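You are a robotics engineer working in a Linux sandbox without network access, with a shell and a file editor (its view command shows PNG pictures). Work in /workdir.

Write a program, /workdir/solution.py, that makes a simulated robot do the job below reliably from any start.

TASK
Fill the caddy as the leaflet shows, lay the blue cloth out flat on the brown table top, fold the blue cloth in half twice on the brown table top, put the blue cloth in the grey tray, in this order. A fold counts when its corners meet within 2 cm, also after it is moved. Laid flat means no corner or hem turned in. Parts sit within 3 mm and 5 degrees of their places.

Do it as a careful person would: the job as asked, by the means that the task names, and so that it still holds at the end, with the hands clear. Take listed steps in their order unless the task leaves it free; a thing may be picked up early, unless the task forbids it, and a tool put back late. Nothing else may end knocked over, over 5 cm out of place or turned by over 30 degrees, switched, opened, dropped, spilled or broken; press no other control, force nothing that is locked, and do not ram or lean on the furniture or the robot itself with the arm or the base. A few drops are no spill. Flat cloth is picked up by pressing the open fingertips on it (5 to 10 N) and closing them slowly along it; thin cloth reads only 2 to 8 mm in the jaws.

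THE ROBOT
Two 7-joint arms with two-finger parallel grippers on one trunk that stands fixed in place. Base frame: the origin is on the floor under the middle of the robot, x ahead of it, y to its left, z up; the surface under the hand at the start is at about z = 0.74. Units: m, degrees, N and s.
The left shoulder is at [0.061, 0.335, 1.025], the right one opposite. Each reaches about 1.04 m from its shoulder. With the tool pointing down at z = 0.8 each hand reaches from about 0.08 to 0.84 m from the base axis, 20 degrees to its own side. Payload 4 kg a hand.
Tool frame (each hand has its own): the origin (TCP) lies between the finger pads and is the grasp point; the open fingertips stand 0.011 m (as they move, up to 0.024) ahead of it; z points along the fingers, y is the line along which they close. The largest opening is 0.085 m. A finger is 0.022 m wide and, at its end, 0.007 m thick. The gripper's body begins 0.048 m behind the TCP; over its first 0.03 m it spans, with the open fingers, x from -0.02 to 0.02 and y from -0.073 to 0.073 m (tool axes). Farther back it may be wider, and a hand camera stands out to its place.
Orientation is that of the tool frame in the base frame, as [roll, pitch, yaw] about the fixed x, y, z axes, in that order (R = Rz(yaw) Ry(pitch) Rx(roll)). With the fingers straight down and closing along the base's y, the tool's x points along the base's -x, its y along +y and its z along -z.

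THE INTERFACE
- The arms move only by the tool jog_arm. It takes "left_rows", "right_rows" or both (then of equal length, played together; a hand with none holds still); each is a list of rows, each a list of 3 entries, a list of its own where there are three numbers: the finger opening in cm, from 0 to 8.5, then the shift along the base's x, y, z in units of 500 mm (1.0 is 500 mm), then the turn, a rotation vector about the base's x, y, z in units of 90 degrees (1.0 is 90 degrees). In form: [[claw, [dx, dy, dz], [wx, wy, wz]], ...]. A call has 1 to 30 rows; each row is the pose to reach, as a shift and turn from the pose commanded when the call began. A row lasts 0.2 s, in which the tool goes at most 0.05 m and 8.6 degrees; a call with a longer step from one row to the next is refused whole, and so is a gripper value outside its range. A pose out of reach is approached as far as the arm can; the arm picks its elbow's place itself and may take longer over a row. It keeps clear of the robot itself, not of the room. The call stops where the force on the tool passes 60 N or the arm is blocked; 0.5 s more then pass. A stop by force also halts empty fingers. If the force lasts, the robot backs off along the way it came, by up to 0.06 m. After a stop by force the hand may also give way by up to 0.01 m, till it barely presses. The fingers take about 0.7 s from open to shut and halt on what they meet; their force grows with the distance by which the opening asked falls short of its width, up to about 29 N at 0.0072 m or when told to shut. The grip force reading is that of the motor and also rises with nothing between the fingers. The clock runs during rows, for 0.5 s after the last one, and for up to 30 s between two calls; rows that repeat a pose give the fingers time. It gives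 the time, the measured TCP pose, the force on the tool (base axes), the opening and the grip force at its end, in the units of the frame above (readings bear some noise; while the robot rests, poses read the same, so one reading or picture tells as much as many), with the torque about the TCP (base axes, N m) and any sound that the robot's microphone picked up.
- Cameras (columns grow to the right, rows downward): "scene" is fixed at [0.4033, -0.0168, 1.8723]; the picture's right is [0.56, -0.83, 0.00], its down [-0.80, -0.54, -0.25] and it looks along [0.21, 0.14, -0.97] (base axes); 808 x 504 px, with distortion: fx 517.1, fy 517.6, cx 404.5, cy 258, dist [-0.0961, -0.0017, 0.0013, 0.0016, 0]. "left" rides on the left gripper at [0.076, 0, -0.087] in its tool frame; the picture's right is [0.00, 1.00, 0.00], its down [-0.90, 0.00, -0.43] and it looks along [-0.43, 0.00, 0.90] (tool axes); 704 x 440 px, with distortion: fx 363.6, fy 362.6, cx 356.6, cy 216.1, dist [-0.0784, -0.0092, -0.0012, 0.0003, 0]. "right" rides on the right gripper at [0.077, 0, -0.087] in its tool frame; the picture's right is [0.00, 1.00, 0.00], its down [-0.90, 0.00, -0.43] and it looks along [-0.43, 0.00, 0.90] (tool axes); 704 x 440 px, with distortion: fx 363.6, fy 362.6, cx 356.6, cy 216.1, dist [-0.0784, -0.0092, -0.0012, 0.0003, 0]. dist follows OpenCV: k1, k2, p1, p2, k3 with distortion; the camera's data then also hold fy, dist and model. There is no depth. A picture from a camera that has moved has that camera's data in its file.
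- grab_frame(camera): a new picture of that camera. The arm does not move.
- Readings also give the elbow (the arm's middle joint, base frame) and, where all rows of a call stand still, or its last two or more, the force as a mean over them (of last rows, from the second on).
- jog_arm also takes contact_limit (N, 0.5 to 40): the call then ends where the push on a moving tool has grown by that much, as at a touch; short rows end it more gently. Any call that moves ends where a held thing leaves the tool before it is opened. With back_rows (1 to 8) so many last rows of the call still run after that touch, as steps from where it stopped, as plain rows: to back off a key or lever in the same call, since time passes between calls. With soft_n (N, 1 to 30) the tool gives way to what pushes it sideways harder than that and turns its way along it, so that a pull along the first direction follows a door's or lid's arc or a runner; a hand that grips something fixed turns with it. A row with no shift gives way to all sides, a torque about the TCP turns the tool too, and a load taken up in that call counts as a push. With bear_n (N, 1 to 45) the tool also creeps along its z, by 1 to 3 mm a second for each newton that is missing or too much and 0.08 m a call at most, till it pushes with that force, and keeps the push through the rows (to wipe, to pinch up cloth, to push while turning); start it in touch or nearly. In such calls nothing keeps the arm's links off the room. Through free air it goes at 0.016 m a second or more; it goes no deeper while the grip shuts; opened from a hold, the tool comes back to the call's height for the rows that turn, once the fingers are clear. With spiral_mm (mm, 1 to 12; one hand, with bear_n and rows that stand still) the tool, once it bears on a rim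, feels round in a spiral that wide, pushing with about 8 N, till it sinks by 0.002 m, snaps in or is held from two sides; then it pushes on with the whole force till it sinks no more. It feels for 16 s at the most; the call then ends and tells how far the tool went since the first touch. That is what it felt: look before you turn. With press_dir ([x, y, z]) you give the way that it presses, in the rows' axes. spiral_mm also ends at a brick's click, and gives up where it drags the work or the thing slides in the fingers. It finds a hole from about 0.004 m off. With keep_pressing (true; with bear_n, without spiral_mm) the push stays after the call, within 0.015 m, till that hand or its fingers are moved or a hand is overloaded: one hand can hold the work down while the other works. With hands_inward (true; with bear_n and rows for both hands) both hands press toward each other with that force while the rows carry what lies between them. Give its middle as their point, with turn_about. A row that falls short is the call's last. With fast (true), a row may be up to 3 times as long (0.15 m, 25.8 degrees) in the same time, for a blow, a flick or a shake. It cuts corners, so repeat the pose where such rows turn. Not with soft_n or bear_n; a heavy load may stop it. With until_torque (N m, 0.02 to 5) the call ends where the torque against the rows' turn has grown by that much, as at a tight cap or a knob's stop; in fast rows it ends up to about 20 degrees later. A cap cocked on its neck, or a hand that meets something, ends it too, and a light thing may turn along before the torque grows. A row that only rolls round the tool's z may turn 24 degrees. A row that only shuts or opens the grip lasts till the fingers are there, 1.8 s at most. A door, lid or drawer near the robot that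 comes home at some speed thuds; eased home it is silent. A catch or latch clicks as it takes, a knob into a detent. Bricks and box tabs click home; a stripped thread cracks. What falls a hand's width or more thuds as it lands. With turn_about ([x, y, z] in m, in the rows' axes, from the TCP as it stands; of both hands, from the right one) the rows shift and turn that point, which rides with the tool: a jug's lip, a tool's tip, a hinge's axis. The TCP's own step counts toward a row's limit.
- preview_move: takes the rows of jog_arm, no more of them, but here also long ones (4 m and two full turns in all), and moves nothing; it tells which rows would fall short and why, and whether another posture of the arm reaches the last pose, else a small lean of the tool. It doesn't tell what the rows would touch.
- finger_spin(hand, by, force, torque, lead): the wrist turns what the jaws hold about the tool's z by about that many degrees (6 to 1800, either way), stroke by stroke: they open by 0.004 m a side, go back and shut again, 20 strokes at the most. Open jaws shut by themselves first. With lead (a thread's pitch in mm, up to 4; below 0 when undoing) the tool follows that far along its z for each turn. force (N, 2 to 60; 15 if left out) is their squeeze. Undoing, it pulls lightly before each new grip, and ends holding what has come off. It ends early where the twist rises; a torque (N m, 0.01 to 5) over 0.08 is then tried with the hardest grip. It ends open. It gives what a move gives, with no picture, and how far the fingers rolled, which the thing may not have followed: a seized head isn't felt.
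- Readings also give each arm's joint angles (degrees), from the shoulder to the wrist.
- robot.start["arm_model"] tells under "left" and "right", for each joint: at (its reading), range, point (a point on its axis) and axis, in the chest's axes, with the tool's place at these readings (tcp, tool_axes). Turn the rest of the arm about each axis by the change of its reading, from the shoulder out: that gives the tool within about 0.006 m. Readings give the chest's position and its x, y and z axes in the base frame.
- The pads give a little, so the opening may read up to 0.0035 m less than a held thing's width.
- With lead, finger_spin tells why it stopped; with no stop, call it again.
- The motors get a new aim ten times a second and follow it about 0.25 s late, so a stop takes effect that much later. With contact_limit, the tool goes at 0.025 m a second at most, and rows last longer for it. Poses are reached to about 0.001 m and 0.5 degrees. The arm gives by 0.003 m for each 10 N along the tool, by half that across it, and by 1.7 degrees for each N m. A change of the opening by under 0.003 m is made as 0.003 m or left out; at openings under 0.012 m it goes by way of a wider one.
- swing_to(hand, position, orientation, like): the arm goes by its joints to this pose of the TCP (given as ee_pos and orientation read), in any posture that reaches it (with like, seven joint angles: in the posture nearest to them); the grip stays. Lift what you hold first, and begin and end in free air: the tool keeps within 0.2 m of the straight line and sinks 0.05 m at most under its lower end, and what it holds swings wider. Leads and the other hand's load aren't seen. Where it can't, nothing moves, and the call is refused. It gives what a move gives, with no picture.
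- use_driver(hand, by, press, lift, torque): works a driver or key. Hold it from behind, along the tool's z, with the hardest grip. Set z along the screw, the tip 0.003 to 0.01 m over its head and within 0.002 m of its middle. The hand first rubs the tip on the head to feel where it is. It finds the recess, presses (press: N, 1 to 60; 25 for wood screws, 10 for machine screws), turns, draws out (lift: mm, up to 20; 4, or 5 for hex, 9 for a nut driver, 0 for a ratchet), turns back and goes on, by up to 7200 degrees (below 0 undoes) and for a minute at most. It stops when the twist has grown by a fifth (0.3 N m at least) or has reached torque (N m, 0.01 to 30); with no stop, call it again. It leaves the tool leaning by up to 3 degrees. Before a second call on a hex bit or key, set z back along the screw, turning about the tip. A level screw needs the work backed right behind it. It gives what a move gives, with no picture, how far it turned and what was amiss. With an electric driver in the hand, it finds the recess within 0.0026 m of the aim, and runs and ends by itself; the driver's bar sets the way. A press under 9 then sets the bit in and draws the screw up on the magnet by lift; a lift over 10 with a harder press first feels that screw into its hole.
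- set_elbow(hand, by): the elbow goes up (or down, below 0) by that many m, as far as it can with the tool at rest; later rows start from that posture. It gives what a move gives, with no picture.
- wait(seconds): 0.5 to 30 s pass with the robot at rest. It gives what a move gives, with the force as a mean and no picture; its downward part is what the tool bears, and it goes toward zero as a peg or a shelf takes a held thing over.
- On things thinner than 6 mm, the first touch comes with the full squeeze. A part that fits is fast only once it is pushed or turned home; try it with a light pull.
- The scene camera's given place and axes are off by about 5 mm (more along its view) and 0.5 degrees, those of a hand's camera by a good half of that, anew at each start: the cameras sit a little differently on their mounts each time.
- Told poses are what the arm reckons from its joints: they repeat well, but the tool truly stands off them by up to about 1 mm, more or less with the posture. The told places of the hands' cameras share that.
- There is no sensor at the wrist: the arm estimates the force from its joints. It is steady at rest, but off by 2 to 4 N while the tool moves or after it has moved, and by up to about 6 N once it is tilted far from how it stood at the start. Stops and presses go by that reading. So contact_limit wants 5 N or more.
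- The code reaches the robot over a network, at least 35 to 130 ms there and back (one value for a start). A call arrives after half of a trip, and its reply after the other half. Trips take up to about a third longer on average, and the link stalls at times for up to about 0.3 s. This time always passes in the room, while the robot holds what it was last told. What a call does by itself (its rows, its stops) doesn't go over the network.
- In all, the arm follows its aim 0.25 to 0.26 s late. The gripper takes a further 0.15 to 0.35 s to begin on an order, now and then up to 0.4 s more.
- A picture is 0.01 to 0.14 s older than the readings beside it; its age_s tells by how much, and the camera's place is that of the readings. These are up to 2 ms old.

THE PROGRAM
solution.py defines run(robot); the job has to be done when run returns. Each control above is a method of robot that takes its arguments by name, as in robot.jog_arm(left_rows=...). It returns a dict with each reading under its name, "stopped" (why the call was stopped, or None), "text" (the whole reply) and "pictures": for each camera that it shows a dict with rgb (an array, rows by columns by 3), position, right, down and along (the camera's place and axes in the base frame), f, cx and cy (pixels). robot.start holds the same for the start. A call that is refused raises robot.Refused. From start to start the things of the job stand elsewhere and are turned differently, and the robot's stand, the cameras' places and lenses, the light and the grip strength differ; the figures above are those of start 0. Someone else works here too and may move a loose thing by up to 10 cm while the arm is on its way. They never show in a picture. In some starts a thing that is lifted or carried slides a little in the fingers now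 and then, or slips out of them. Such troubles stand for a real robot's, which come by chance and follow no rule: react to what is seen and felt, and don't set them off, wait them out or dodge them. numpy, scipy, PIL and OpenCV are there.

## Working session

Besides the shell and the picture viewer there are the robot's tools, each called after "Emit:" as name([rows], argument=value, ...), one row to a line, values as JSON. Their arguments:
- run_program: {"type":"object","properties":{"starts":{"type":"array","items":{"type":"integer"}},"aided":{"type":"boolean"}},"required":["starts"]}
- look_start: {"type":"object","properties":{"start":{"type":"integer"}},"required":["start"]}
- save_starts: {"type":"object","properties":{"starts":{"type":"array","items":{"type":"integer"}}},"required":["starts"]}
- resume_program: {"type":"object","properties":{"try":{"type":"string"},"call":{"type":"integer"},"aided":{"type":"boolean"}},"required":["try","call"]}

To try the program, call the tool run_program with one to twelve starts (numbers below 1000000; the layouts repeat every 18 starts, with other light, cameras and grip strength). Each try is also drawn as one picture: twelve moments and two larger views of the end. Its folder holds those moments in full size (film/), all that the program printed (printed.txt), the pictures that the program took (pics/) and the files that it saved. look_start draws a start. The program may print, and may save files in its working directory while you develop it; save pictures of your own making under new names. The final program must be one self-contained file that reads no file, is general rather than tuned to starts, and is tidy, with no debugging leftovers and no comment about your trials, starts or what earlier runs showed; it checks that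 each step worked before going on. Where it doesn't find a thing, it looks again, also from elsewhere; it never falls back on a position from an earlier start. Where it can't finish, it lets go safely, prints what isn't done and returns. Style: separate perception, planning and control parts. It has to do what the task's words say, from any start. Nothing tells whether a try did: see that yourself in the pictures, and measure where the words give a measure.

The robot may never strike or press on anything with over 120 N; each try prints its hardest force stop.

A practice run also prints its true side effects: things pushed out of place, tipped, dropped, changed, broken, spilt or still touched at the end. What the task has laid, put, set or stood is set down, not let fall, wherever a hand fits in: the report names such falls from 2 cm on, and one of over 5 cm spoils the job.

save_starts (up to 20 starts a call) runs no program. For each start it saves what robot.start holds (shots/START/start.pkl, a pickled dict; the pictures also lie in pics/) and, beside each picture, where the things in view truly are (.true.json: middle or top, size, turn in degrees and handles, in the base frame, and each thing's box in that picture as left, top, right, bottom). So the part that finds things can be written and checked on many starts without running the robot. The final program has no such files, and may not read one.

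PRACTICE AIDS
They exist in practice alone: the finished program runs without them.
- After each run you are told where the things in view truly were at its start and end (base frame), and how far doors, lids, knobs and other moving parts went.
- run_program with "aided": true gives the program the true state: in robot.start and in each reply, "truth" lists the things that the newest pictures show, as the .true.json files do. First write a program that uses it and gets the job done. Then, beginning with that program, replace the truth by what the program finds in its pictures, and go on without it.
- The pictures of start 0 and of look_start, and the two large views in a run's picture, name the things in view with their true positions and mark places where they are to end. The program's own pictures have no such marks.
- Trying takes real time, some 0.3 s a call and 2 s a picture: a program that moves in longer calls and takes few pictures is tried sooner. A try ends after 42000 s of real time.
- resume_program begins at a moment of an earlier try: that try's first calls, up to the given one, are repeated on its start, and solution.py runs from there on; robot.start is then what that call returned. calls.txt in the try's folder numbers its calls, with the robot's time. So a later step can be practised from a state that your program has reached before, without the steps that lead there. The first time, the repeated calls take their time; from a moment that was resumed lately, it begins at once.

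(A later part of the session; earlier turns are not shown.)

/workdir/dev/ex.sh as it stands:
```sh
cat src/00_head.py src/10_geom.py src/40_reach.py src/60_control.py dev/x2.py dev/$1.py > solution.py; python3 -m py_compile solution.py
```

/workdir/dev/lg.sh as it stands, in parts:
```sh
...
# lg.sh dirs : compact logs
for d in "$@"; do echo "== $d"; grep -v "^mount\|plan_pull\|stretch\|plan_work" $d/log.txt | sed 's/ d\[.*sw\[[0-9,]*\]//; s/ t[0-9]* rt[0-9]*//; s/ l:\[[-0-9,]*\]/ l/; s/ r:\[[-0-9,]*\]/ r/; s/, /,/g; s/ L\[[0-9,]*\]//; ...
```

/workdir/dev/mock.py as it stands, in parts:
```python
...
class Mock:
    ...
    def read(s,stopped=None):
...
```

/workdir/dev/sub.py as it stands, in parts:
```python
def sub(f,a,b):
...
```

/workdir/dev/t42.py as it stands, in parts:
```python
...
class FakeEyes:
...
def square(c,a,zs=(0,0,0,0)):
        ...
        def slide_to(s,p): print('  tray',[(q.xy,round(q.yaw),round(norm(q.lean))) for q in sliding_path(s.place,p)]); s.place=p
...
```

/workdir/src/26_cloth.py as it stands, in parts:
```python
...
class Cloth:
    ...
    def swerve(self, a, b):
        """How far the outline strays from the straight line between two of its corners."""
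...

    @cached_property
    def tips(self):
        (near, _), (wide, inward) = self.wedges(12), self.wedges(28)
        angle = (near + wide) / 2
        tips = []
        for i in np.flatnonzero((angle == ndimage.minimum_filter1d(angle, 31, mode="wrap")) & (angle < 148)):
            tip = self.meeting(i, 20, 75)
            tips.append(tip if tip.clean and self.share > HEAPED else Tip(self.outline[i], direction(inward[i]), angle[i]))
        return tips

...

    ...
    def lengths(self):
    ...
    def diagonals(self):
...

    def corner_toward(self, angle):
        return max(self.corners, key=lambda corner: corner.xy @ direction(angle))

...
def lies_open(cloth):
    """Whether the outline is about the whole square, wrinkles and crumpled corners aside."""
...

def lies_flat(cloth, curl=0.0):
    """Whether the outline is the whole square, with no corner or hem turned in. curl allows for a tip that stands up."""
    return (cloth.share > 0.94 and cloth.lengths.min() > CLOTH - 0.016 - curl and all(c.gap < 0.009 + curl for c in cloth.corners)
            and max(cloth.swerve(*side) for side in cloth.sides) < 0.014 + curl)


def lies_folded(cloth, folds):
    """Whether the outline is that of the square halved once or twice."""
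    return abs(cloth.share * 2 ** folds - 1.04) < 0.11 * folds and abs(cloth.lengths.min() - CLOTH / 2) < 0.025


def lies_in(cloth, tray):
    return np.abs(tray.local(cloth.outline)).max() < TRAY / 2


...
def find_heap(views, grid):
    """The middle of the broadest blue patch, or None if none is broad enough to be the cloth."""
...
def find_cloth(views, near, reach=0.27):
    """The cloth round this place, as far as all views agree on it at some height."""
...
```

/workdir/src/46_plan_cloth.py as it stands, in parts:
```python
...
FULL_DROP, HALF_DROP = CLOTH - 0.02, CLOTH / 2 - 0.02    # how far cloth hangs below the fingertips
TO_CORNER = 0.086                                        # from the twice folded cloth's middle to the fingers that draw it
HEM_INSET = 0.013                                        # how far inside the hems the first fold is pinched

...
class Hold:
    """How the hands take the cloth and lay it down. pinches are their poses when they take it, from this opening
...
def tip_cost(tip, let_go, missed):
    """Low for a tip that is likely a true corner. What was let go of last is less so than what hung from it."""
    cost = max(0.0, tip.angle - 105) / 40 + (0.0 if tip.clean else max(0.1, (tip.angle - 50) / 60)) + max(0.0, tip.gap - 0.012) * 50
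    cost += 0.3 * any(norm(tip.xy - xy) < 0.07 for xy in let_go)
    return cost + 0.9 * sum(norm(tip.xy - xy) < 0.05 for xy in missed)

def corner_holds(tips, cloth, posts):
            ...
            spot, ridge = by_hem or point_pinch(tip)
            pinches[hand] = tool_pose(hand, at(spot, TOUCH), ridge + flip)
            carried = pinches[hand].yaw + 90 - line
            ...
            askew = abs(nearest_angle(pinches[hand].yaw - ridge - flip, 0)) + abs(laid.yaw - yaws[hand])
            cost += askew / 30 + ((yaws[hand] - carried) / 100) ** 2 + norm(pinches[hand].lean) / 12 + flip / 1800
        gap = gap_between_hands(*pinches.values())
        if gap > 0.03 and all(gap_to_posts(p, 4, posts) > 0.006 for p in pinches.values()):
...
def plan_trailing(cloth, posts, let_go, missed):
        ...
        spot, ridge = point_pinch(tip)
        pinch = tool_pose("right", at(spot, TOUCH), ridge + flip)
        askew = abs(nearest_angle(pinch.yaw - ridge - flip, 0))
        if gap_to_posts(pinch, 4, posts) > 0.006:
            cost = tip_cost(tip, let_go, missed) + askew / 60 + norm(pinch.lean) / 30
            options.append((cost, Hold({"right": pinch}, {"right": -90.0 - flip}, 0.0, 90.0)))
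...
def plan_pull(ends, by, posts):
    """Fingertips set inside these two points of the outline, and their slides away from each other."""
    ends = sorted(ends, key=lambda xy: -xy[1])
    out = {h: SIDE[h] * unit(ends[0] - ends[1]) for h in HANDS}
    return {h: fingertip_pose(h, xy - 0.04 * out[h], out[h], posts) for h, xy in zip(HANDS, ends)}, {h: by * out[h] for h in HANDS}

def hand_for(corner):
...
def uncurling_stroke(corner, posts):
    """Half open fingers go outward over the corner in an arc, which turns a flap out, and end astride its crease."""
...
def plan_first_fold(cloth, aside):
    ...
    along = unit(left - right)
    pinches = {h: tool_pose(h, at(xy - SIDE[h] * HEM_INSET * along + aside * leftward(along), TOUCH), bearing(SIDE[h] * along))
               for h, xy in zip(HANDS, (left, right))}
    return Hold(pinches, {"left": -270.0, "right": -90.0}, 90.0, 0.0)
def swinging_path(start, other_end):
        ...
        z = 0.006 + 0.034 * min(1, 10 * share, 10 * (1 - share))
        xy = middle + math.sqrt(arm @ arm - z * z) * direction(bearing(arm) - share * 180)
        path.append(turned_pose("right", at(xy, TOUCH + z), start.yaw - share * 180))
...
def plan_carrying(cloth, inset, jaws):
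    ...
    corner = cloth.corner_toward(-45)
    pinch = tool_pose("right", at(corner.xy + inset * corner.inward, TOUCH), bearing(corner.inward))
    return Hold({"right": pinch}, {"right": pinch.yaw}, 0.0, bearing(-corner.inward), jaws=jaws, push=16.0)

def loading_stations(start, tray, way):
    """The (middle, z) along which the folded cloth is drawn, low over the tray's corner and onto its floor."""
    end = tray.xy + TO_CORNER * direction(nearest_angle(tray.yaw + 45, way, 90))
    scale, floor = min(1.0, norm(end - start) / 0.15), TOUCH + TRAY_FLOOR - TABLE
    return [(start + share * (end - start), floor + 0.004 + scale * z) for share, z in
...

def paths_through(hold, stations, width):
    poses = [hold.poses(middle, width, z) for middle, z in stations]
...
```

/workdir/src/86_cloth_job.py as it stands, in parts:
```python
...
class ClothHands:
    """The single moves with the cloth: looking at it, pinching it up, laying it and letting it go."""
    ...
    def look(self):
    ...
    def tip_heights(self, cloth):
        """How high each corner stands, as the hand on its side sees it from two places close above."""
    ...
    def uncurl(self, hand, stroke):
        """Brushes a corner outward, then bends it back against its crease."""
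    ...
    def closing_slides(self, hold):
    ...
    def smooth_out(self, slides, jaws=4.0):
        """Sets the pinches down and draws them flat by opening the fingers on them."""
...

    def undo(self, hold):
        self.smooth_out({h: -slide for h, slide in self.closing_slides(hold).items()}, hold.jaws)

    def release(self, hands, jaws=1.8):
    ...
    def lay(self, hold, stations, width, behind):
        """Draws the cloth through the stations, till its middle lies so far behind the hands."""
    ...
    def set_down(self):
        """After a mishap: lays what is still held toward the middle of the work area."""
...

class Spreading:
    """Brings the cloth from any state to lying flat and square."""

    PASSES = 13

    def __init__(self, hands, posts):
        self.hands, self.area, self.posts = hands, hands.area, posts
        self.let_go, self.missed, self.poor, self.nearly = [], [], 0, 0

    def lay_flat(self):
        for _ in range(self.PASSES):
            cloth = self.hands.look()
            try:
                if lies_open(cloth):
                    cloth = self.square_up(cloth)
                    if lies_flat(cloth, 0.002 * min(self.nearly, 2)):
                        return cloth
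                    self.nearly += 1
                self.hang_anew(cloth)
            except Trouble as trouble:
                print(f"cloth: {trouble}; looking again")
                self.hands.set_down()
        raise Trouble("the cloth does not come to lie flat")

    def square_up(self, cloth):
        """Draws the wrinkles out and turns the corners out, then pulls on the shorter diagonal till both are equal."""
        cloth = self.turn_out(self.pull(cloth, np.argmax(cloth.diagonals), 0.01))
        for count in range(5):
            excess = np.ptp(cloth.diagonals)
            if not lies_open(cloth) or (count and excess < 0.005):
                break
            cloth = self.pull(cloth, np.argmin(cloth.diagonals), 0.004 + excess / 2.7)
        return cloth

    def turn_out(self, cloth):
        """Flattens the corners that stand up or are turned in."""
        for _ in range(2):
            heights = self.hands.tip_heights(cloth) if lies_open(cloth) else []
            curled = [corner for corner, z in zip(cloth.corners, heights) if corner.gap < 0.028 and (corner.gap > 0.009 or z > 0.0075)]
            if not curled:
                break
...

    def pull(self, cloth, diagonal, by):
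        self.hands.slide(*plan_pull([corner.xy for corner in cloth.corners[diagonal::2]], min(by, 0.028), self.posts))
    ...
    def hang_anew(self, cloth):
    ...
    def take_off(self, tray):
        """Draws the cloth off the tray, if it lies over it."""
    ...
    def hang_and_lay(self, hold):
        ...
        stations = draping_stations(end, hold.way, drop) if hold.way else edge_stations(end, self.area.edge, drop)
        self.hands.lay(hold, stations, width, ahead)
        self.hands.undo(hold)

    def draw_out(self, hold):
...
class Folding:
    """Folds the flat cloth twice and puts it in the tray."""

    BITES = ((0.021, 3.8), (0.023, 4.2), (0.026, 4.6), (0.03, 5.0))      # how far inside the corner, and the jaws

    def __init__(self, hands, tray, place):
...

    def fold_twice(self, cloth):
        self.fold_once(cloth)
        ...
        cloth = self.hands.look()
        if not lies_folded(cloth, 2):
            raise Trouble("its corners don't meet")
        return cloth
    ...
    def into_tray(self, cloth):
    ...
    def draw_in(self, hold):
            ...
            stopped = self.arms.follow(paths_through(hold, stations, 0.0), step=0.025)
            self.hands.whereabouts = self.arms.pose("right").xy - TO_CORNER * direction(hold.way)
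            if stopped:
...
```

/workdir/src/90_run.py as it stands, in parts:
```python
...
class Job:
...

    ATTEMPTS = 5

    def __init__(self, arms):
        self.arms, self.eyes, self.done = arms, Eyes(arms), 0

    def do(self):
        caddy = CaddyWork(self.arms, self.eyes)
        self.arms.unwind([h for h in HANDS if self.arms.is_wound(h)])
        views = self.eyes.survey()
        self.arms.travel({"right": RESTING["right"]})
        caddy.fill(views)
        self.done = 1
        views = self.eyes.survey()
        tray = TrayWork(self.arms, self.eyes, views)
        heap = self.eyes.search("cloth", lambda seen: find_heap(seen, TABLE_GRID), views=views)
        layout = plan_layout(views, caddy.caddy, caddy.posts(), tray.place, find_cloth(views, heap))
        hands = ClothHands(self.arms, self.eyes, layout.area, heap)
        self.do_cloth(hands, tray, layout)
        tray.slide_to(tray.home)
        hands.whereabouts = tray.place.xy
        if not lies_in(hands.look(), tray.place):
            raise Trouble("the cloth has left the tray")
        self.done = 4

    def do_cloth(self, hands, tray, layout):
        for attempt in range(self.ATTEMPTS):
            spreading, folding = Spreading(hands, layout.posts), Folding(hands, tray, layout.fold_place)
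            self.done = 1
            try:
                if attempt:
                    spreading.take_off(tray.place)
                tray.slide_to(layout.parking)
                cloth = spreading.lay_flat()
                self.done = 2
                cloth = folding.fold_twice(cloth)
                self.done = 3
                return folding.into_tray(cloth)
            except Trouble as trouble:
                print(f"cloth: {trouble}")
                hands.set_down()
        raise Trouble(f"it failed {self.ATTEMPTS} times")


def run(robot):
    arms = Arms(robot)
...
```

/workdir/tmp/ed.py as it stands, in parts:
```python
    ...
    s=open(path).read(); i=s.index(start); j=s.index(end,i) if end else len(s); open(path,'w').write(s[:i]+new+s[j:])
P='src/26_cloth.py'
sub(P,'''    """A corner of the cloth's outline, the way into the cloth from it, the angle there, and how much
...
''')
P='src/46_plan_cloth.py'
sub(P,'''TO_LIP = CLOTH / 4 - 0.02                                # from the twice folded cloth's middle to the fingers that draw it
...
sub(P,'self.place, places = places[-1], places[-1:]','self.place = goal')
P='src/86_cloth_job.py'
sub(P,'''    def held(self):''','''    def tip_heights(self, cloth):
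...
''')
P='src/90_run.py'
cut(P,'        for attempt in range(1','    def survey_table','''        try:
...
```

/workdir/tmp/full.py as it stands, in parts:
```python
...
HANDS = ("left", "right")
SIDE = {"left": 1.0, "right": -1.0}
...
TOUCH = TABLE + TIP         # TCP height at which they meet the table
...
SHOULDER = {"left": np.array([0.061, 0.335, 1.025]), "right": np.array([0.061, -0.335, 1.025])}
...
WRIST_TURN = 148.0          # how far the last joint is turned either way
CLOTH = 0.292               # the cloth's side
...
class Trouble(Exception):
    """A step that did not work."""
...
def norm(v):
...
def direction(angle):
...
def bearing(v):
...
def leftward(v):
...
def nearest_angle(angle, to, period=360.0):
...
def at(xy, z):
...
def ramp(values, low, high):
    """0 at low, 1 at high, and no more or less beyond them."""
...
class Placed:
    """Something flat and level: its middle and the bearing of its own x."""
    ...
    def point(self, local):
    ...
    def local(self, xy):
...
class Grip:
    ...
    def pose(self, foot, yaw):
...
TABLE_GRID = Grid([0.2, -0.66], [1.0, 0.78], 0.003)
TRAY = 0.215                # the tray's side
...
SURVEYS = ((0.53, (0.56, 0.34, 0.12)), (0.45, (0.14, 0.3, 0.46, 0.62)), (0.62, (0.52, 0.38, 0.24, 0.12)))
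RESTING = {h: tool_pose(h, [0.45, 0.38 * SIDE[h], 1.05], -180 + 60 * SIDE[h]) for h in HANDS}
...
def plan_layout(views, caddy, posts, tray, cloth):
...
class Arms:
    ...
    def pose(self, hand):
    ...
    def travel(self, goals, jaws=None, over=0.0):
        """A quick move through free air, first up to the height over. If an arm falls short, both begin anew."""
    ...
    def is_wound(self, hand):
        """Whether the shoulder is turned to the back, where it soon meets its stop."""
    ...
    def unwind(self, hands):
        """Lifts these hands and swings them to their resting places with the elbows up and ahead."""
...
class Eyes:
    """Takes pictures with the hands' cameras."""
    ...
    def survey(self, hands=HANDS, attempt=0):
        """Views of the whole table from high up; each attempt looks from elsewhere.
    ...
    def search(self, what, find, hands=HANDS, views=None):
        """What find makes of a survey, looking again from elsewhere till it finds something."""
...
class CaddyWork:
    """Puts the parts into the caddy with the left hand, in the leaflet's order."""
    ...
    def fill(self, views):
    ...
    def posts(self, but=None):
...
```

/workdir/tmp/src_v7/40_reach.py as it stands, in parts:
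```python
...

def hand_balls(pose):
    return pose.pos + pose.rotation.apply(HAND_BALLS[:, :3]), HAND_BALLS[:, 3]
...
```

View /workdir/tmp/a.png

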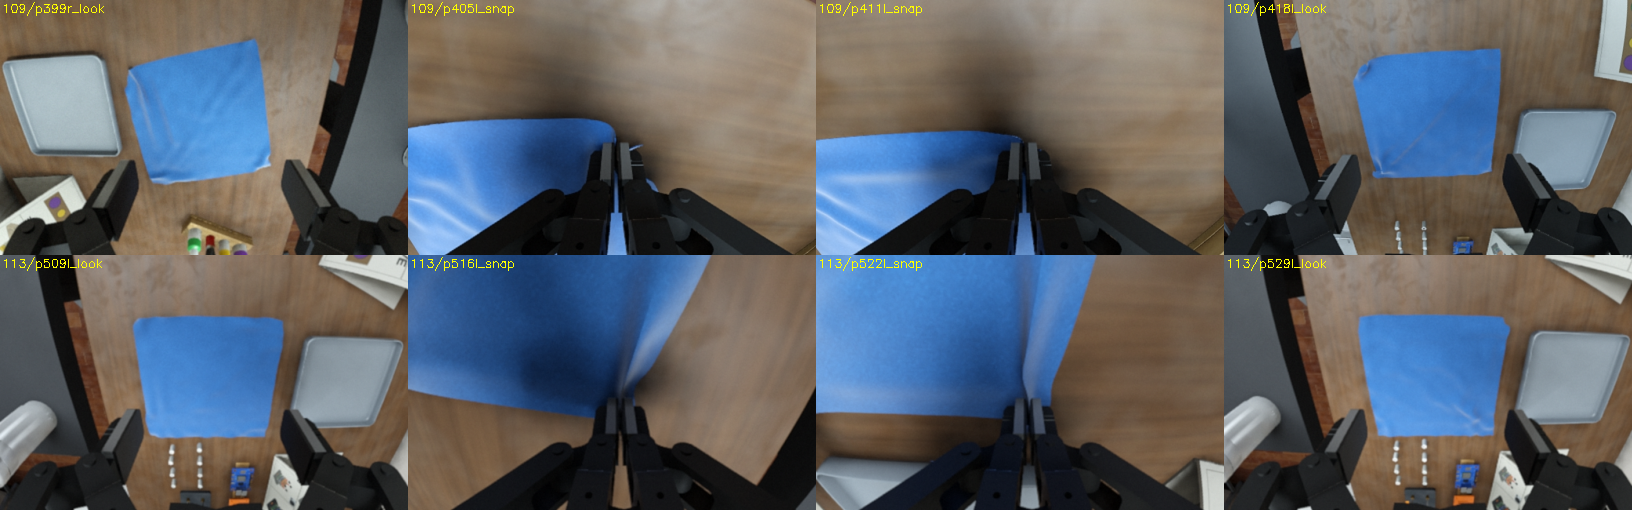

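```bash
cd /workdir; cp -r src tmp/src_v8
cat dev/t47.py dev/t48.py dev/sub.py; grep -h "plan_work_area" runs/049*/log.txt runs/052*/log.txt runs/057*/log.txt runs/040*/log.txt runs/037*/log.txt | sed 's/.*edge=//' | python3 -c "
import sys,re
r=[[float(x) for x in re.findall(r'-?\d+\.\d+',l)[:3]] for l in sys.stdin]
print(sorted((round(a[2]-a[1],2),round(a[1],2),round(a[2],2)) for a in r if len(a)==3))"; cat dev/t42.py | head -70
```

```text
exec(open('/workdir/dev/lib.py').read()); sys.path.insert(0,'dev'); import vis
ims=[]
for d in [f'runs/049_start{s}' for s in range(90,102)]+[f'runs/052_start{s}' for s in range(102,108)]:
    fs=sorted(glob.glob(d+'/p*survey.pkl')); last=[f for f in fs if int(os.path.basename(f)[1:4])<int(os.path.basename(sorted(glob.glob(d+'/p*l_look.pkl'))[0])[1:4])][-6:]
    L=[vw(f) for f in last]; views=[l[0] for l in L]; T=L[-1][1]
    tray=find_tray(views,TABLE_GRID); heap=find_heap(views,TABLE_GRID); bare=bare_table(views,TABLE_GRID); clear=np.minimum(bare,bare_table(views,TABLE_GRID,TABLE+.012))
    cd=[t for n,t in T.items() if 'caddy' in n][0]; caddy=Placed(np.array(cd['centre'][:2]),cd.get('yaw',cd.get('turn',0)))
    taken=obstacles(clear,TABLE_GRID,caddy,tray,find_cloth(views,heap)); area=plan_work_area(taken,TABLE_GRID,near_edge(bare,TABLE_GRID)); park=plan_parking(taken,TABLE_GRID,area,tray)
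    f=plan_layout(views,caddy,[],tray,find_cloth(views,heap)).fold_place; load_=f+[.127,-.122]
    room=ndimage.distance_transform_cdt(~taken,'chessboard')*TABLE_GRID.pitch
    def clr(a,b): return min(room[tuple(np.int32(np.round((p-TABLE_GRID.low)/TABLE_GRID.pitch)))] for p in np.linspace(a,b,20))-TRAY/2
    print(d[-3:],area.edge.__round__(3),round(area.right,2),round(area.left,2),'home',tray.xy,'park',park.xy,'load',load_,f'clear {clr([load_[0],park.xy[1]],load_)*1e3:.0f} {clr(load_,tray.xy)*1e3:.0f}')
    im=np.where(taken[...,None],(60,60,60),(200,200,200)).astype(np.uint8).copy()
    for c,h,col in((tray.xy,.1075,(0,150,0)),(park.xy,.1075,(0,0,255)),(load_,.1075,(255,0,255)),(f+[-.07,.073],.073,(255,0,0))):
        a,b=[tuple(np.int32((c+s*h-TABLE_GRID.low)/TABLE_GRID.pitch)[::-1].tolist()) for s in(-1,1)]; cv2.rectangle(im,a,b,col,2)
    ims.append(cv2.resize(im[::-1,::-1],None,fx=.55,fy=.55,interpolation=cv2.INTER_AREA))
cv2.imwrite('tmp/a.png',vis.grid(ims,5))
exec(open('/workdir/dev/lib.py').read()); sys.path.insert(0,'dev'); import vis
def second_survey(d):
    first_look=int(os.path.basename(sorted(glob.glob(d+'/p*l_look.pkl'))[0])[1:4])
    fs=[f for f in sorted(glob.glob(d+'/p*survey.pkl')) if int(os.path.basename(f)[1:4])<first_look]
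    i=[k for k,f in enumerate(fs) if os.path.basename(f)[4]=='r']
    fs=fs[i[3]-1:i[3]+5]; L=[vw(f) for f in fs]; return [l[0] for l in L],L[-1][1],fs
if __name__=='__main__':
    views,T,fs=second_survey(sys.argv[1]); print(fs)
    tray=find_tray(views,TABLE_GRID); heap=find_heap(views,TABLE_GRID); cl=find_cloth(views,heap); bare=bare_table(views,TABLE_GRID); clear=np.minimum(bare,bare_table(views,TABLE_GRID,TABLE+.012))
    cd=[t for n,t in T.items() if 'caddy' in n][0]; caddy=Placed(np.array(cd['centre'][:2]),cd.get('yaw',cd.get('turn',0)))
    taken=obstacles(clear,TABLE_GRID,caddy,tray,cl); print(plan_work_area(taken,TABLE_GRID,near_edge(bare,TABLE_GRID)))
    im=np.where(taken[...,None],(0,0,200),np.where((clear<1)[...,None],(90,90,90),(200,200,200))).astype(np.uint8).copy()
    cv2.polylines(im,[np.int32((cl.outline-TABLE_GRID.low)/TABLE_GRID.pitch)[:,::-1]],True,(255,0,0))
    ims=[cv2.resize(im[::-1,::-1],(704,440))]+[v.rgb[...,::-1].astype(np.uint8) for v in views[2:]]
    cv2.imwrite('tmp/a.png',cv2.resize(vis.grid(ims,3),None,fx=.66,fy=.66,interpolation=cv2.INTER_AREA))
def sub(f,a,b):
    f='/workdir/'+f; s=open(f).read(); assert a in s,(f,a); open(f,'w').write(s.replace(a,b))
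[(0.33, -0.4, -0.07), (0.46, -0.4, 0.06), (0.53, -0.35, 0.19), (0.53, -0.35, 0.19), (0.54, -0.4, 0.14), (0.54, -0.4, 0.14), (0.54, -0.4, 0.14), (0.54, -0.4, 0.14), (0.54, -0.4, 0.14), (0.54, -0.35, 0.19), (0.55, -0.49, 0.06), (0.55, -0.45, 0.1), (0.55, -0.45, 0.1), (0.55, -0.45, 0.1), (0.55, -0.35, 0.2), (0.55, -0.35, 0.2), (0.55, -0.35, 0.2), (0.55, -0.35, 0.2), (0.56, -0.49, 0.06), (0.56, -0.4, 0.15), (0.56, -0.3, 0.26), (0.56, -0.3, 0.26), (0.56, -0.3, 0.26), (0.58, -0.4, 0.18), (0.58, -0.4, 0.18), (0.58, -0.35, 0.23), (0.6, -0.45, 0.15), (0.6, -0.4, 0.2), (0.61, -0.35, 0.26), (0.62, -0.4, 0.22), (0.62, -0.4, 0.22), (0.62, -0.4, 0.22), (0.63, -0.45, 0.18), (0.64, -0.4, 0.24), (0.65, -0.4, 0.24), (0.65, -0.4, 0.25), (0.68, -0.35, 0.33), (0.68, -0.35, 0.34), (0.74, -0.4, 0.34), (0.74, -0.4, 0.34), (0.74, -0.4, 0.34), (0.74, -0.35, 0.39), (0.74, -0.35, 0.39), (0.74, -0.35, 0.39), (0.83, -0.49, 0.34), (0.83, -0.45, 0.38), (0.83, -0.45, 0.38), (0.84, -0.5, 0.34)]
exec(open('/workdir/dev/mock.py').read())
P0=load('runs/052_start107/p141l_look.pkl')[0]
class FakeEyes:
    def __init__(s,arms): s.arms=arms; s.poly=None
    def look(s,h):
        p=s.arms.pose(h); R=p.rotation; pic=dict(P0,position=p.pos+R.apply(CAMERA_IN_TOOL),right=R.apply([0,1,0]),down=R.apply([-.9026,0,-.4305]),along=R.apply([-.4305,0,.9026]))
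        im=np.full((440,704,3),(150,115,80),np.uint8); v=View(pic)
        pts=np.vstack([np.linspace(a,b,20) for a,b in zip(s.poly,np.roll(s.poly,-1,0))]); px=v.project(pts); px=px[px[:,0]>-900]
        cv2.fillPoly(im,[np.int32(px*16)],(60,140,230),cv2.LINE_AA,4); return View(dict(pic,rgb=im))
def square(c,a,zs=(0,0,0,0)):
    out=[]
    for k,z in enumerate(zs):
        d=direction(45+90*k); q=c+a/2**.5*d; t=leftward(d); g=.0177
        out+=[at(q-g*d-g*t,.741),at(q-(g-math.sqrt(g*g-z*z))*d,.741+z),at(q-g*d+g*t,.741)]
    return np.array(out)
for edge,right,left in ((.245,-.402,.057),(.345,-.492,.06),(.245,-.348,.336),(.345,-.3,.255),(.295,-.4,.14)):
    area=WorkArea(edge,right,left); R=Mock(); arms=Arms(R); E=FakeEyes(arms); mid=area.middle(.36); H=ClothHands(arms,E,area,mid)
    E.poly=square(mid,.292,(0,.006,.01,.014)); flat=H.look(); print('heights',np.array(H.tip_heights(flat))*1e3,[round(c.gap*1e3) for c in flat.corners])
    S=Spreading(H,[]); S.square_up(flat); print('square',R.lean,R.t); S.hang_anew(flat); print('spread',R.lean,R.t,H.whereabouts)
    class Tr:
        place=Placed(np.array([area.near+.4525,-.3]),0.); home=Placed(np.array([.45,-.25]),20.)
        def slide_to(s,p): print('  tray',[(q.xy,round(q.yaw),round(norm(q.lean))) for q in sliding_path(s.place,p)]); s.place=p
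    p=np.array([area.near+.175,min(0,left-.173)]); F=Folding(H,Tr(),p); E.poly=square(p+[-.068,.073],.146); R.lean=0
    c=F.fold_twice(flat); print('fold',p,R.lean,R.t,R.P['right']); u=H.undo
    def undo(h): print('  end',R.P['right'],R.lean); u(h); E.poly=square(F.tray.place.xy,.146)
    H.undo=undo; F.into_tray(c); S.take_off(Placed(np.array([.8,-.3]),0.))
```

```bash
cd /workdir; for d in runs/057_start109 runs/057_start110 runs/057_start111 runs/057_start112 runs/052_start102 runs/052_start104 runs/052_start105 runs/052_start106 runs/052_start107; do echo "== $d"; awk '/FOLD1/{exit} 1' $d/log.txt | grep -E "^LOOK sh (0.9[3-9]|1)|plan_pull" | sed 's/ t[0-9]* rt[0-9]*//; s/, /,/g; s/ #.*//; s/LOOK sh //; s/(\(-\?[0-9]*\),[0-9]*)/\1/g' | tr '\n' '|' | sed 's/|   plan_pull/ p/g' | tr '|' '\n'; done
```

```text
== runs/057_start109
0.97 L[285,277,290,286] d[406,398] g[-1,7,5,3] sw[2,8,3,4] D411,401 S[288,292,280,288] p 10
0.98 L[292,282,286,285] d[415,394] g[1,4,6,3] sw[3,4,4,5] D418,398 S[288,290,285,290]
0.97 L[281,277,286,283] d[404,393] g[7,7,4,1] sw[7,6,2,5] D409,397 S[285,289,282,283] p 8
0.98 L[285,285,287,285] d[405,402] g[7,5,4,7] sw[6,3,2,8] D411,406 S[289,293,288,285]
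== runs/057_start110
0.99 L[293,288,284,283] d[412,399] g[4,3,3,6] sw[4,3,7,5] D415,401 S[288,294,284,288] p 10
0.99 L[289,289,286,286] d[416,397] g[2,3,6,6] sw[2,2,6,5] D420,400 S[292,291,286,290] p 11
1.02 L[294,289,291,291] d[415,409] g[2,2,5,7] sw[2,3,8,4] D419,410 S[294,294,293,292] p 6
1.02 L[294,289,288,293] d[411,412] g[2,3,6,8] sw[3,1,6,6] D417,414 S[294,296,294,292]
== runs/057_start111
0.99 L[289,289,281,284] d[403,406] g[2,0,5,4] sw[8,2,2,4] D409,407 S[290,284,287,293] p 10
0.98 L[288,285,287,288] d[414,397] g[6,0,1,3] sw[3,4,1,4] D417,401 S[288,290,290,288] p 10
1.02 L[289,295,287,292] d[411,412] g[1,2,5,5] sw[3,3,3,4] D413,414 S[293,292,292,293]
== runs/057_start112
0.98 L[285,274,282,287] d[400,398] g[4,3,9,3] sw[6,9,5,4] D408,402 S[290,278,286,292] p 10
0.98 L[286,280,290,289] d[414,396] g[3,4,9,3] sw[4,3,7,2] D418,399 S[288,285,292,291]
0.97 L[285,274,285,286] d[405,395] g[3,3,12,3] sw[4,7,11,3] D409,399 S[287,279,287,291]
0.97 L[283,275,283,287] d[404,394] g[3,3,16,3] sw[4,7,14,2] D407,399 S[285,278,286,292] p 8
0.99 L[291,278,286,290] d[405,405] g[4,4,10,5] sw[4,6,11,1] D409,409 S[291,283,288,295]
1.00 L[292,295,284,286] d[405,412] g[5,3,3,6] sw[2,6,1,4] D416,409 S[296,290,287,294] p 10
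0.98 L[287,285,290,289] d[398,416] g[3,7,2,6] sw[3,5,4,4] D420,402 S[288,292,292,291] p 11
1.03 L[295,292,294,291] d[413,416] g[5,3,4,3] sw[2,3,4,2] D417,418 S[294,295,295,296]
== runs/052_start102
0.93 L[279,268,284,282] d[398,389] g[5,4,4,3] sw[8,3,5,11] D399,404 S[288,270,289,288] p 10
0.99 L[289,281,289,290] d[412,400] g[4,2,3,1] sw[5,3,3,3] D406,418 S[292,284,294,295] p 9
0.99 L[291,286,290,291] d[404,415] g[4,3,3,4] sw[4,3,4,2] D420,409 S[295,291,290,296] p 8
1.02 L[296,288,292,292] d[414,412] g[4,2,3,2] sw[4,1,7,2] D415,419 S[295,294,295,295]
== runs/052_start104
0.94 D387,387 S[283,267,250,295]
0.98 L[285,284,277,291] d[406,398] g[3,3,5,4] sw[8,6,7,2] D406,397 S[286,279,278,292] p 10
0.99 L[285,287,285,291] d[413,399] g[5,1,5,2] sw[7,5,3,2] D414,397 S[284,284,284,294] p 9
1.01 L[288,291,289,293] d[412,410] g[4,6,6,2] sw[8,5,3,2] D411,408 S[286,287,289,296]
== runs/052_start105
0.98 L[284,284,269,283] d[408,384] g[4,4,5,1] sw[4,4,11,16] D414,374 S[289,287,273,267] p 10
0.97 L[288,293,273,282] d[420,383] g[7,4,7,2] sw[3,3,3,16] D421,373 S[294,289,273,270] p 18
0.97 L[288,288,260,290] d[400,395] g[5,3,5,3] sw[2,3,5,26] D406,381 S[292,289,268,265]
0.99 L[288,279,281,287] d[404,399] g[2,6,4,5] sw[3,5,7,11] D408,406 S[282,290,291,288] p 10
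1.00 L[284,283,291,290] d[398,413] g[5,3,5,2] sw[4,5,10,3] D417,404 S[285,294,292,289] p 10
1.02 D413,414 S[292,297,291,290]
== runs/052_start106
0.99 L[284,292,296,286] d[411,408] g[-3,3,2,4] sw[1,4,3,3] D414,410 S[294,288,289,294] p 10
0.98 L[284,289,295,288] d[418,400] g[0,4,4,4] sw[4,6,4,5] D421,403 S[295,289,289,292] p 11
1.01 L[290,292,299,291] d[415,412] g[1,5,4,1] sw[3,4,4,4] D419,414 S[296,293,294,295]
== runs/052_start107
1.00 L[291,290,291,287] d[413,407] g[4,1,0,2] sw[4,6,2,2] D416,409 S[294,290,291,291] p 10
0.99 L[293,284,291,293] d[418,402] g[4,1,5,3] sw[4,2,3,2] D421,402 S[290,294,293,286] p 10
1.03 L[297,290,297,295] d[417,416] g[4,1,2,2] sw[5,2,1,2] D419,415 S[296,297,295,292]
```

```bash
cd /workdir; python3 - <<'P'
exec(open('dev/sub.py').read())
# ---- reach
sub('src/40_reach.py','''def hand_balls(pose):''','''def pinch_pose(hand, xy, yaw):
    """The fingertips on this spot of the table. They lean only along their ridge, so that both of them touch."""
    ridge = direction(yaw) if direction(yaw) @ (xy - SHOULDER[hand][:2]) > 0 else -direction(yaw)
    return turned_pose(hand, at(xy, TOUCH), nearest_angle(yaw, free_yaw(hand, xy)), ridge)


def strain(hand, pose):
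    """Next to nothing for a pose that is well inside the arm's range, and about 1 at its end."""
    wrist = (pose.yaw - free_yaw(hand, pose.xy)) / WRIST_TURN
    return wrist ** 6 + norm(pose.lean) / 15 + 200 * max(0.0, -reach_margin(hand, pose))


def hand_balls(pose):''')
# ---- perception
sub('src/26_cloth.py','''def lies_flat(cloth, curl=0.0):
    """Whether the outline is the whole square, with no corner or hem turned in. curl allows for a tip that stands up."""
    return (cloth.share > 0.94 and cloth.lengths.min() > CLOTH - 0.016 - curl and all(c.gap < 0.009 + curl for c in cloth.corners)
            and max(cloth.swerve(*side) for side in cloth.sides) < 0.014 + curl)


def lies_folded(cloth, folds):
    """Whether the outline is that of the square halved once or twice."""
    return abs(cloth.share * 2 ** folds - 1.04) < 0.11 * folds and abs(cloth.lengths.min() - CLOTH / 2) < 0.025


def lies_in(cloth, tray):
    return np.abs(tray.local(cloth.outline)).max() < TRAY / 2
''','''def lies_flat(cloth, curl):
    """Whether the outline is the whole square, with no corner or hem turned in. curl allows for a tip that stands up."""
    return (cloth.share > 0.95 and cloth.lengths.min() > CLOTH - 0.013 - curl and np.ptp(cloth.diagonals) < 0.01 + curl
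            and cloth.worst_gap < 0.0095 + curl and cloth.worst_swerve < 0.011 + curl)


def lies_folded(cloth, within):
    """Whether the outline is that of the square folded twice. A layer that is out of place shows
    as a side that is too long or short, a cut corner or a step, by about two thirds of its shift."""
    return (abs(cloth.share - 0.27) < 0.05 and np.abs(cloth.lengths - CLOTH / 2).max() < 0.7 * within
            and cloth.worst_gap < within and cloth.worst_swerve < 0.9 * within)


def lies_in(cloth, tray):
    return np.abs(tray.local(cloth.outline)).max() < TRAY / 2 + 0.003
''')
sub('src/26_cloth.py','''    def corner_toward(self, angle):''','''    @cached_property
    def worst_gap(self):
        return max(corner.gap for corner in self.corners)

    @cached_property
    def worst_swerve(self):
        return max(self.swerve(*side) for side in self.sides)

    def corner_toward(self, angle):''')
# ---- planning
f='src/46_plan_cloth.py'
sub(f,'''TO_CORNER = 0.086                                        # from the twice folded cloth's middle to the fingers that draw it
''','''BACKING = 0.016                                          # how far the hands go back as they set a hem down
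''')
sub(f,''' + max(0.0, tip.gap - 0.012) * 50
''','''
    cost += 1.2 * ramp(tip.gap, 0.007, 0.018)
''')
sub(f,'''pinches[hand] = tool_pose(hand, at(spot, TOUCH), ridge + flip)''','''pinches[hand] = pinch_pose(hand, spot, ridge + flip)''')
sub(f,'''            cost += askew / 30 + ((yaws[hand] - carried) / 100) ** 2 + norm(pinches[hand].lean) / 12 + flip / 1800
''','''            cost += askew / 30 + ((yaws[hand] - carried) / 100) ** 2 + strain(hand, pinches[hand]) + 0.6 * strain(hand, laid)
''')
sub(f,'''        pinch = tool_pose("right", at(spot, TOUCH), ridge + flip)
''','''        pinch = pinch_pose("right", spot, ridge + flip)
''')
sub(f,'''askew / 60 + norm(pinch.lean) / 30''','''askew / 60 + 0.5 * strain("right", pinch)''')
sub(f,'''    """Fingertips set inside these two points of the outline, and their slides away from each other."""''',
 '''    """Fingertips set on these two corners, which keeps them from rolling under, and their slides away from each other."""''')
sub(f,'''xy - 0.04 * out[h]''','''xy - 0.013 * out[h]''')
sub(f,'''    pinches = {h: tool_pose(h, at(xy - SIDE[h] * HEM_INSET * along + aside * leftward(along), TOUCH), bearing(SIDE[h] * along))
''','''    pinches = {h: pinch_pose(h, xy - SIDE[h] * HEM_INSET * along + aside * leftward(along), bearing(SIDE[h] * along))
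''')
sub(f,'''bearing(arm) - share * 180)''','''bearing(arm) - share * 181.5)''')
sub(f,'''    pinch = tool_pose("right", at(corner.xy + inset * corner.inward, TOUCH), bearing(corner.inward))
    return Hold({"right": pinch}, {"right": pinch.yaw}, 0.0, bearing(-corner.inward), jaws=jaws, push=16.0)''',
'''    pinch = pinch_pose("right", corner.xy + inset * corner.inward, bearing(corner.inward))
    return Hold({"right": pinch}, {"right": pinch.yaw}, 0.0, bearing(-corner.inward), jaws=jaws, push=18.0)''')
sub(f,'''    end = tray.xy + TO_CORNER * direction(nearest_angle(tray.yaw + 45, way, 90))
''','''    end = Placed(tray.xy, nearest_angle(tray.yaw + 45, way, 90)).point([0.075, -0.012])
''')
sub(f,'''def paths_through(hold, stations, width):''','''def backing_in(stations, way):
    """These stations with another end: the hands stay clear of the table and then come down backward,
    so that corners which hang from them are turned out and not under."""
    end = stations[-1][0]
    return stations[:-2] + [(end - back * direction(way), TOUCH + z) for back, z in ((0.035, 0.024), (0, 0.022), (BACKING, 0.002))]


def paths_through(hold, stations, width):''')
# ---- job
f='src/86_cloth_job.py'
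sub(f,'''    def undo(self, hold):
        self.smooth_out({h: -slide for h, slide in self.closing_slides(hold).items()}, hold.jaws)
''','''    def undo(self, hold, onward=0.0):
        self.smooth_out({h: onward * direction(hold.way) - slide for h, slide in self.closing_slides(hold).items()}, hold.jaws)
''')
a=open(f).read(); i=a.index('class Spreading:'); j=a.index('    def pull(self')
a=a[:i]+'''class Spreading:
    """Brings the cloth from any state to lying flat and square."""

    PASSES = 26

    def __init__(self, hands, posts):
        self.hands, self.area, self.posts = hands, hands.area, posts
        self.passes = iter(range(self.PASSES))
        self.let_go, self.missed, self.poor = [], [], 0

    def lay_flat(self):
        curl, self.let_go = 0.0, []
        for _ in self.passes:
            cloth = self.hands.look()
            try:
                if lies_open(cloth):
                    cloth = self.square_up(self.turn_out(cloth), curl)
                    if lies_flat(cloth, curl):
                        return cloth
                    curl, self.let_go = min(curl + 0.001, 0.004), []
                self.hang_anew(cloth)
            except Trouble as trouble:
                print(f"cloth: {trouble}; looking again")
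                self.hands.set_down()
        return None

    def turn_out(self, cloth):
        """Flattens the corners that stand up or are turned in on top."""
        curled = [corner for corner, z in zip(cloth.corners, self.hands.tip_heights(cloth))
                  if corner.gap < 0.028 and z > (0.0045 if corner.gap > 0.009 else 0.0095)]
        for corner in curled:
            self.hands.uncurl(hand_for(corner), uncurling_stroke(corner, self.posts))
        return self.hands.look() if curled else cloth

    def square_up(self, cloth, curl):
        """Pulls on the shorter diagonal till both are taut and equal. That is of no use while a corner is turned in."""
        for _ in range(5):
            short = max(cloth.diagonals.max(), math.sqrt(2) * CLOTH - 0.003) - cloth.diagonals.min()
            if short < 0.007 or not lies_open(cloth) or cloth.worst_gap > 0.0115 + curl:
                break
            cloth = self.pull(cloth, np.argmin(cloth.diagonals), 0.0035 + short / 2.9)
        return cloth

'''+a[j:]
open(f,'w').write(a)
sub(f,'''        self.hands.lay(hold, stations, width, ahead)
        self.hands.undo(hold)
''','''        self.hands.lay(hold, backing_in(stations, hold.way), width, ahead)
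        self.hands.undo(hold, BACKING + 0.008)
''')
sub(f,'''    BITES = ((0.021, 3.8), (0.023, 4.2), (0.026, 4.6), (0.03, 5.0))      # how far inside the corner, and the jaws
''','''    BITES = ((0.023, 3.8), (0.021, 3.8), (0.025, 3.8), (0.027, 4.4))      # how far inside the corner, and the jaws
''')
sub(f,'''    def fold_twice(self, cloth):''','''    def fold_twice(self, cloth, within):''')
sub(f,'''        if not lies_folded(cloth, 2):
            raise Trouble("its corners don't meet")''','''        if not lies_folded(cloth, within):
            raise Trouble("its corners don't meet")''')
sub(f,'''            if not lies_folded(cloth, 2):
                raise Trouble("it came unfolded")''','''            if not lies_folded(cloth, 0.02):
                raise Trouble("its corners came apart")''')
sub(f,'''self.arms.pose("right").xy - TO_CORNER * direction(hold.way)''','''self.arms.pose("right").xy - 0.08 * direction(hold.way)''')
f='src/90_run.py'
a=open(f).read(); i=a.index('    ATTEMPTS = 5'); j=a.index('def run(robot)')
a=a[:i]+'''    def __init__(self, arms):
        self.arms, self.eyes, self.done = arms, Eyes(arms), 0

    def do(self):
        caddy = CaddyWork(self.arms, self.eyes)
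        self.arms.unwind([h for h in HANDS if self.arms.is_wound(h)])
        views = self.eyes.survey()
        self.arms.travel({"right": RESTING["right"]})
        caddy.fill(views)
        self.done = 1
        views = self.eyes.survey()
        tray = TrayWork(self.arms, self.eyes, views)
        heap = self.eyes.search("cloth", lambda seen: find_heap(seen, TABLE_GRID), views=views)
        layout = self.find_room(views, caddy, tray, heap)
        hands = ClothHands(self.arms, self.eyes, layout.area, heap)
        self.do_cloth(hands, tray, layout)
        tray.slide_to(tray.home)
        hands.whereabouts = tray.place.xy
        if not lies_in(hands.look(), tray.place):
            raise Trouble("the cloth has left the tray")
        self.done = 4

    def find_room(self, views, caddy, tray, heap):
        """The layout of the work. Glare can pass for a thing in the way, so a narrow one is looked at from elsewhere."""
        for attempt in range(len(SURVEYS)):
            views = views + (self.eyes.survey(attempt=attempt) if attempt else [])
            layout = plan_layout(views, caddy.caddy, caddy.posts(), tray.place, find_cloth(views, heap))
            if layout.area.left - layout.area.right > CLOTH + 0.21:
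                break
        return layout

    def do_cloth(self, hands, tray, layout):
        """Spreads, folds and stows the cloth, and begins anew if the folds turn out badly."""
        spreading, folding = Spreading(hands, layout.posts), Folding(hands, tray, layout.fold_place)
        for attempt, within in enumerate((0.0108, 0.0108, 0.012, 0.013, 0.014)):
            self.done = 1
            try:
                if attempt:
                    spreading.take_off(tray.place)
                tray.slide_to(layout.parking)
                cloth = spreading.lay_flat()
                if cloth is None:
                    break
                self.done = 2
                cloth = folding.fold_twice(cloth, within)
                self.done = 3
                return folding.into_tray(cloth)
            except Trouble as trouble:
                print(f"cloth: {trouble}; beginning anew")
                hands.set_down()
        tray.slide_to(tray.home)
        raise Trouble("the cloth does not come to lie as it should")


'''+a[j:]
open(f,'w').write(a)
P
cat src/*.py > tmp/v9.py; python3 dev/names.py tmp/v9.py; cat dev/mock.py | head -50
```

```text
exec(open('/workdir/dev/lib.py').read())
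for _f in sorted(glob.glob('/workdir/src/[6-9]*.py')): exec(compile(open(_f).read(),_f,'exec'))
MOST=globals().get('MOST',8)
class Mock:
    class Refused(Exception): pass
    def __init__(s):
        s.P={h:RESTING[h] for h in HANDS}; s.o={h:.085 for h in HANDS}; s.t=0; s.start=s.read(); s.lean=0
    def read(s,stopped=None):
        r={'stopped':stopped,'t':s.t}
        for h,p in s.P.items():
            j=(p.yaw-free_yaw(h,p.pos))*(1 if h=='right' else -1)
            r.update({h+'_ee_pos':p.pos.copy(),h+'_orientation':p.rotation.as_euler('xyz',degrees=True),h+'_joint angles':[0]*6+[j],h+'_opening':s.o[h],h+'_force':[0,0,0]})
        return r
    def jog_arm(s,left_rows=None,right_rows=None,fast=False,contact_limit=None,**k):
        R={h:r for h,r in(('left',left_rows),('right',right_rows)) if r}; base=dict(s.P); n=len(list(R.values())[0]); assert n<=30 and all(len(r)==n for r in R.values())
        for i in range(n):
            for h,r in R.items():
                c,d,w=r[i]; assert 0<=c<=8.5; b=base[h]; q=pose_of(b.pos+np.array(d)*.5,Rotation.from_rotvec(np.array(w)*90,degrees=True)*b.rotation,s.P[h].yaw); f=3 if fast else 1
                assert norm(q.pos-s.P[h].pos)<=.05*f and (q.rotation*s.P[h].rotation.inv()).magnitude()<=math.radians(8.6*f),(h,i,q,s.P[h])
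                s.P[h]=q; s.o[h]=max(c/100,.002); s.lean=max(s.lean,norm(q.lean))
                if abs(q.yaw-free_yaw(h,q.pos))>153: print('   yaw limit',h,q.pos,q.yaw)
            s.t+=.2
            if gap_between_hands(*s.P.values())<0.004: print('   hands near',s.P)
            if contact_limit==5 and norm(s.P['left'].xy-s.P['right'].xy)>getattr(s,'taut',.27): s.t+=.5; return s.read('force')
        s.t+=.5; return s.read()
def stored(a):
    b=a.replace('l_','r_'); n=int(a.split('/p')[-1][:3]); b=b.replace(f'/p{n:03d}',f'/p{n+1:03d}'); (va,T,_),(vb,T,_)=vw(a),vw(b); return find_cloth([va,vb],T['blue cloth']['centre'][:2])
```

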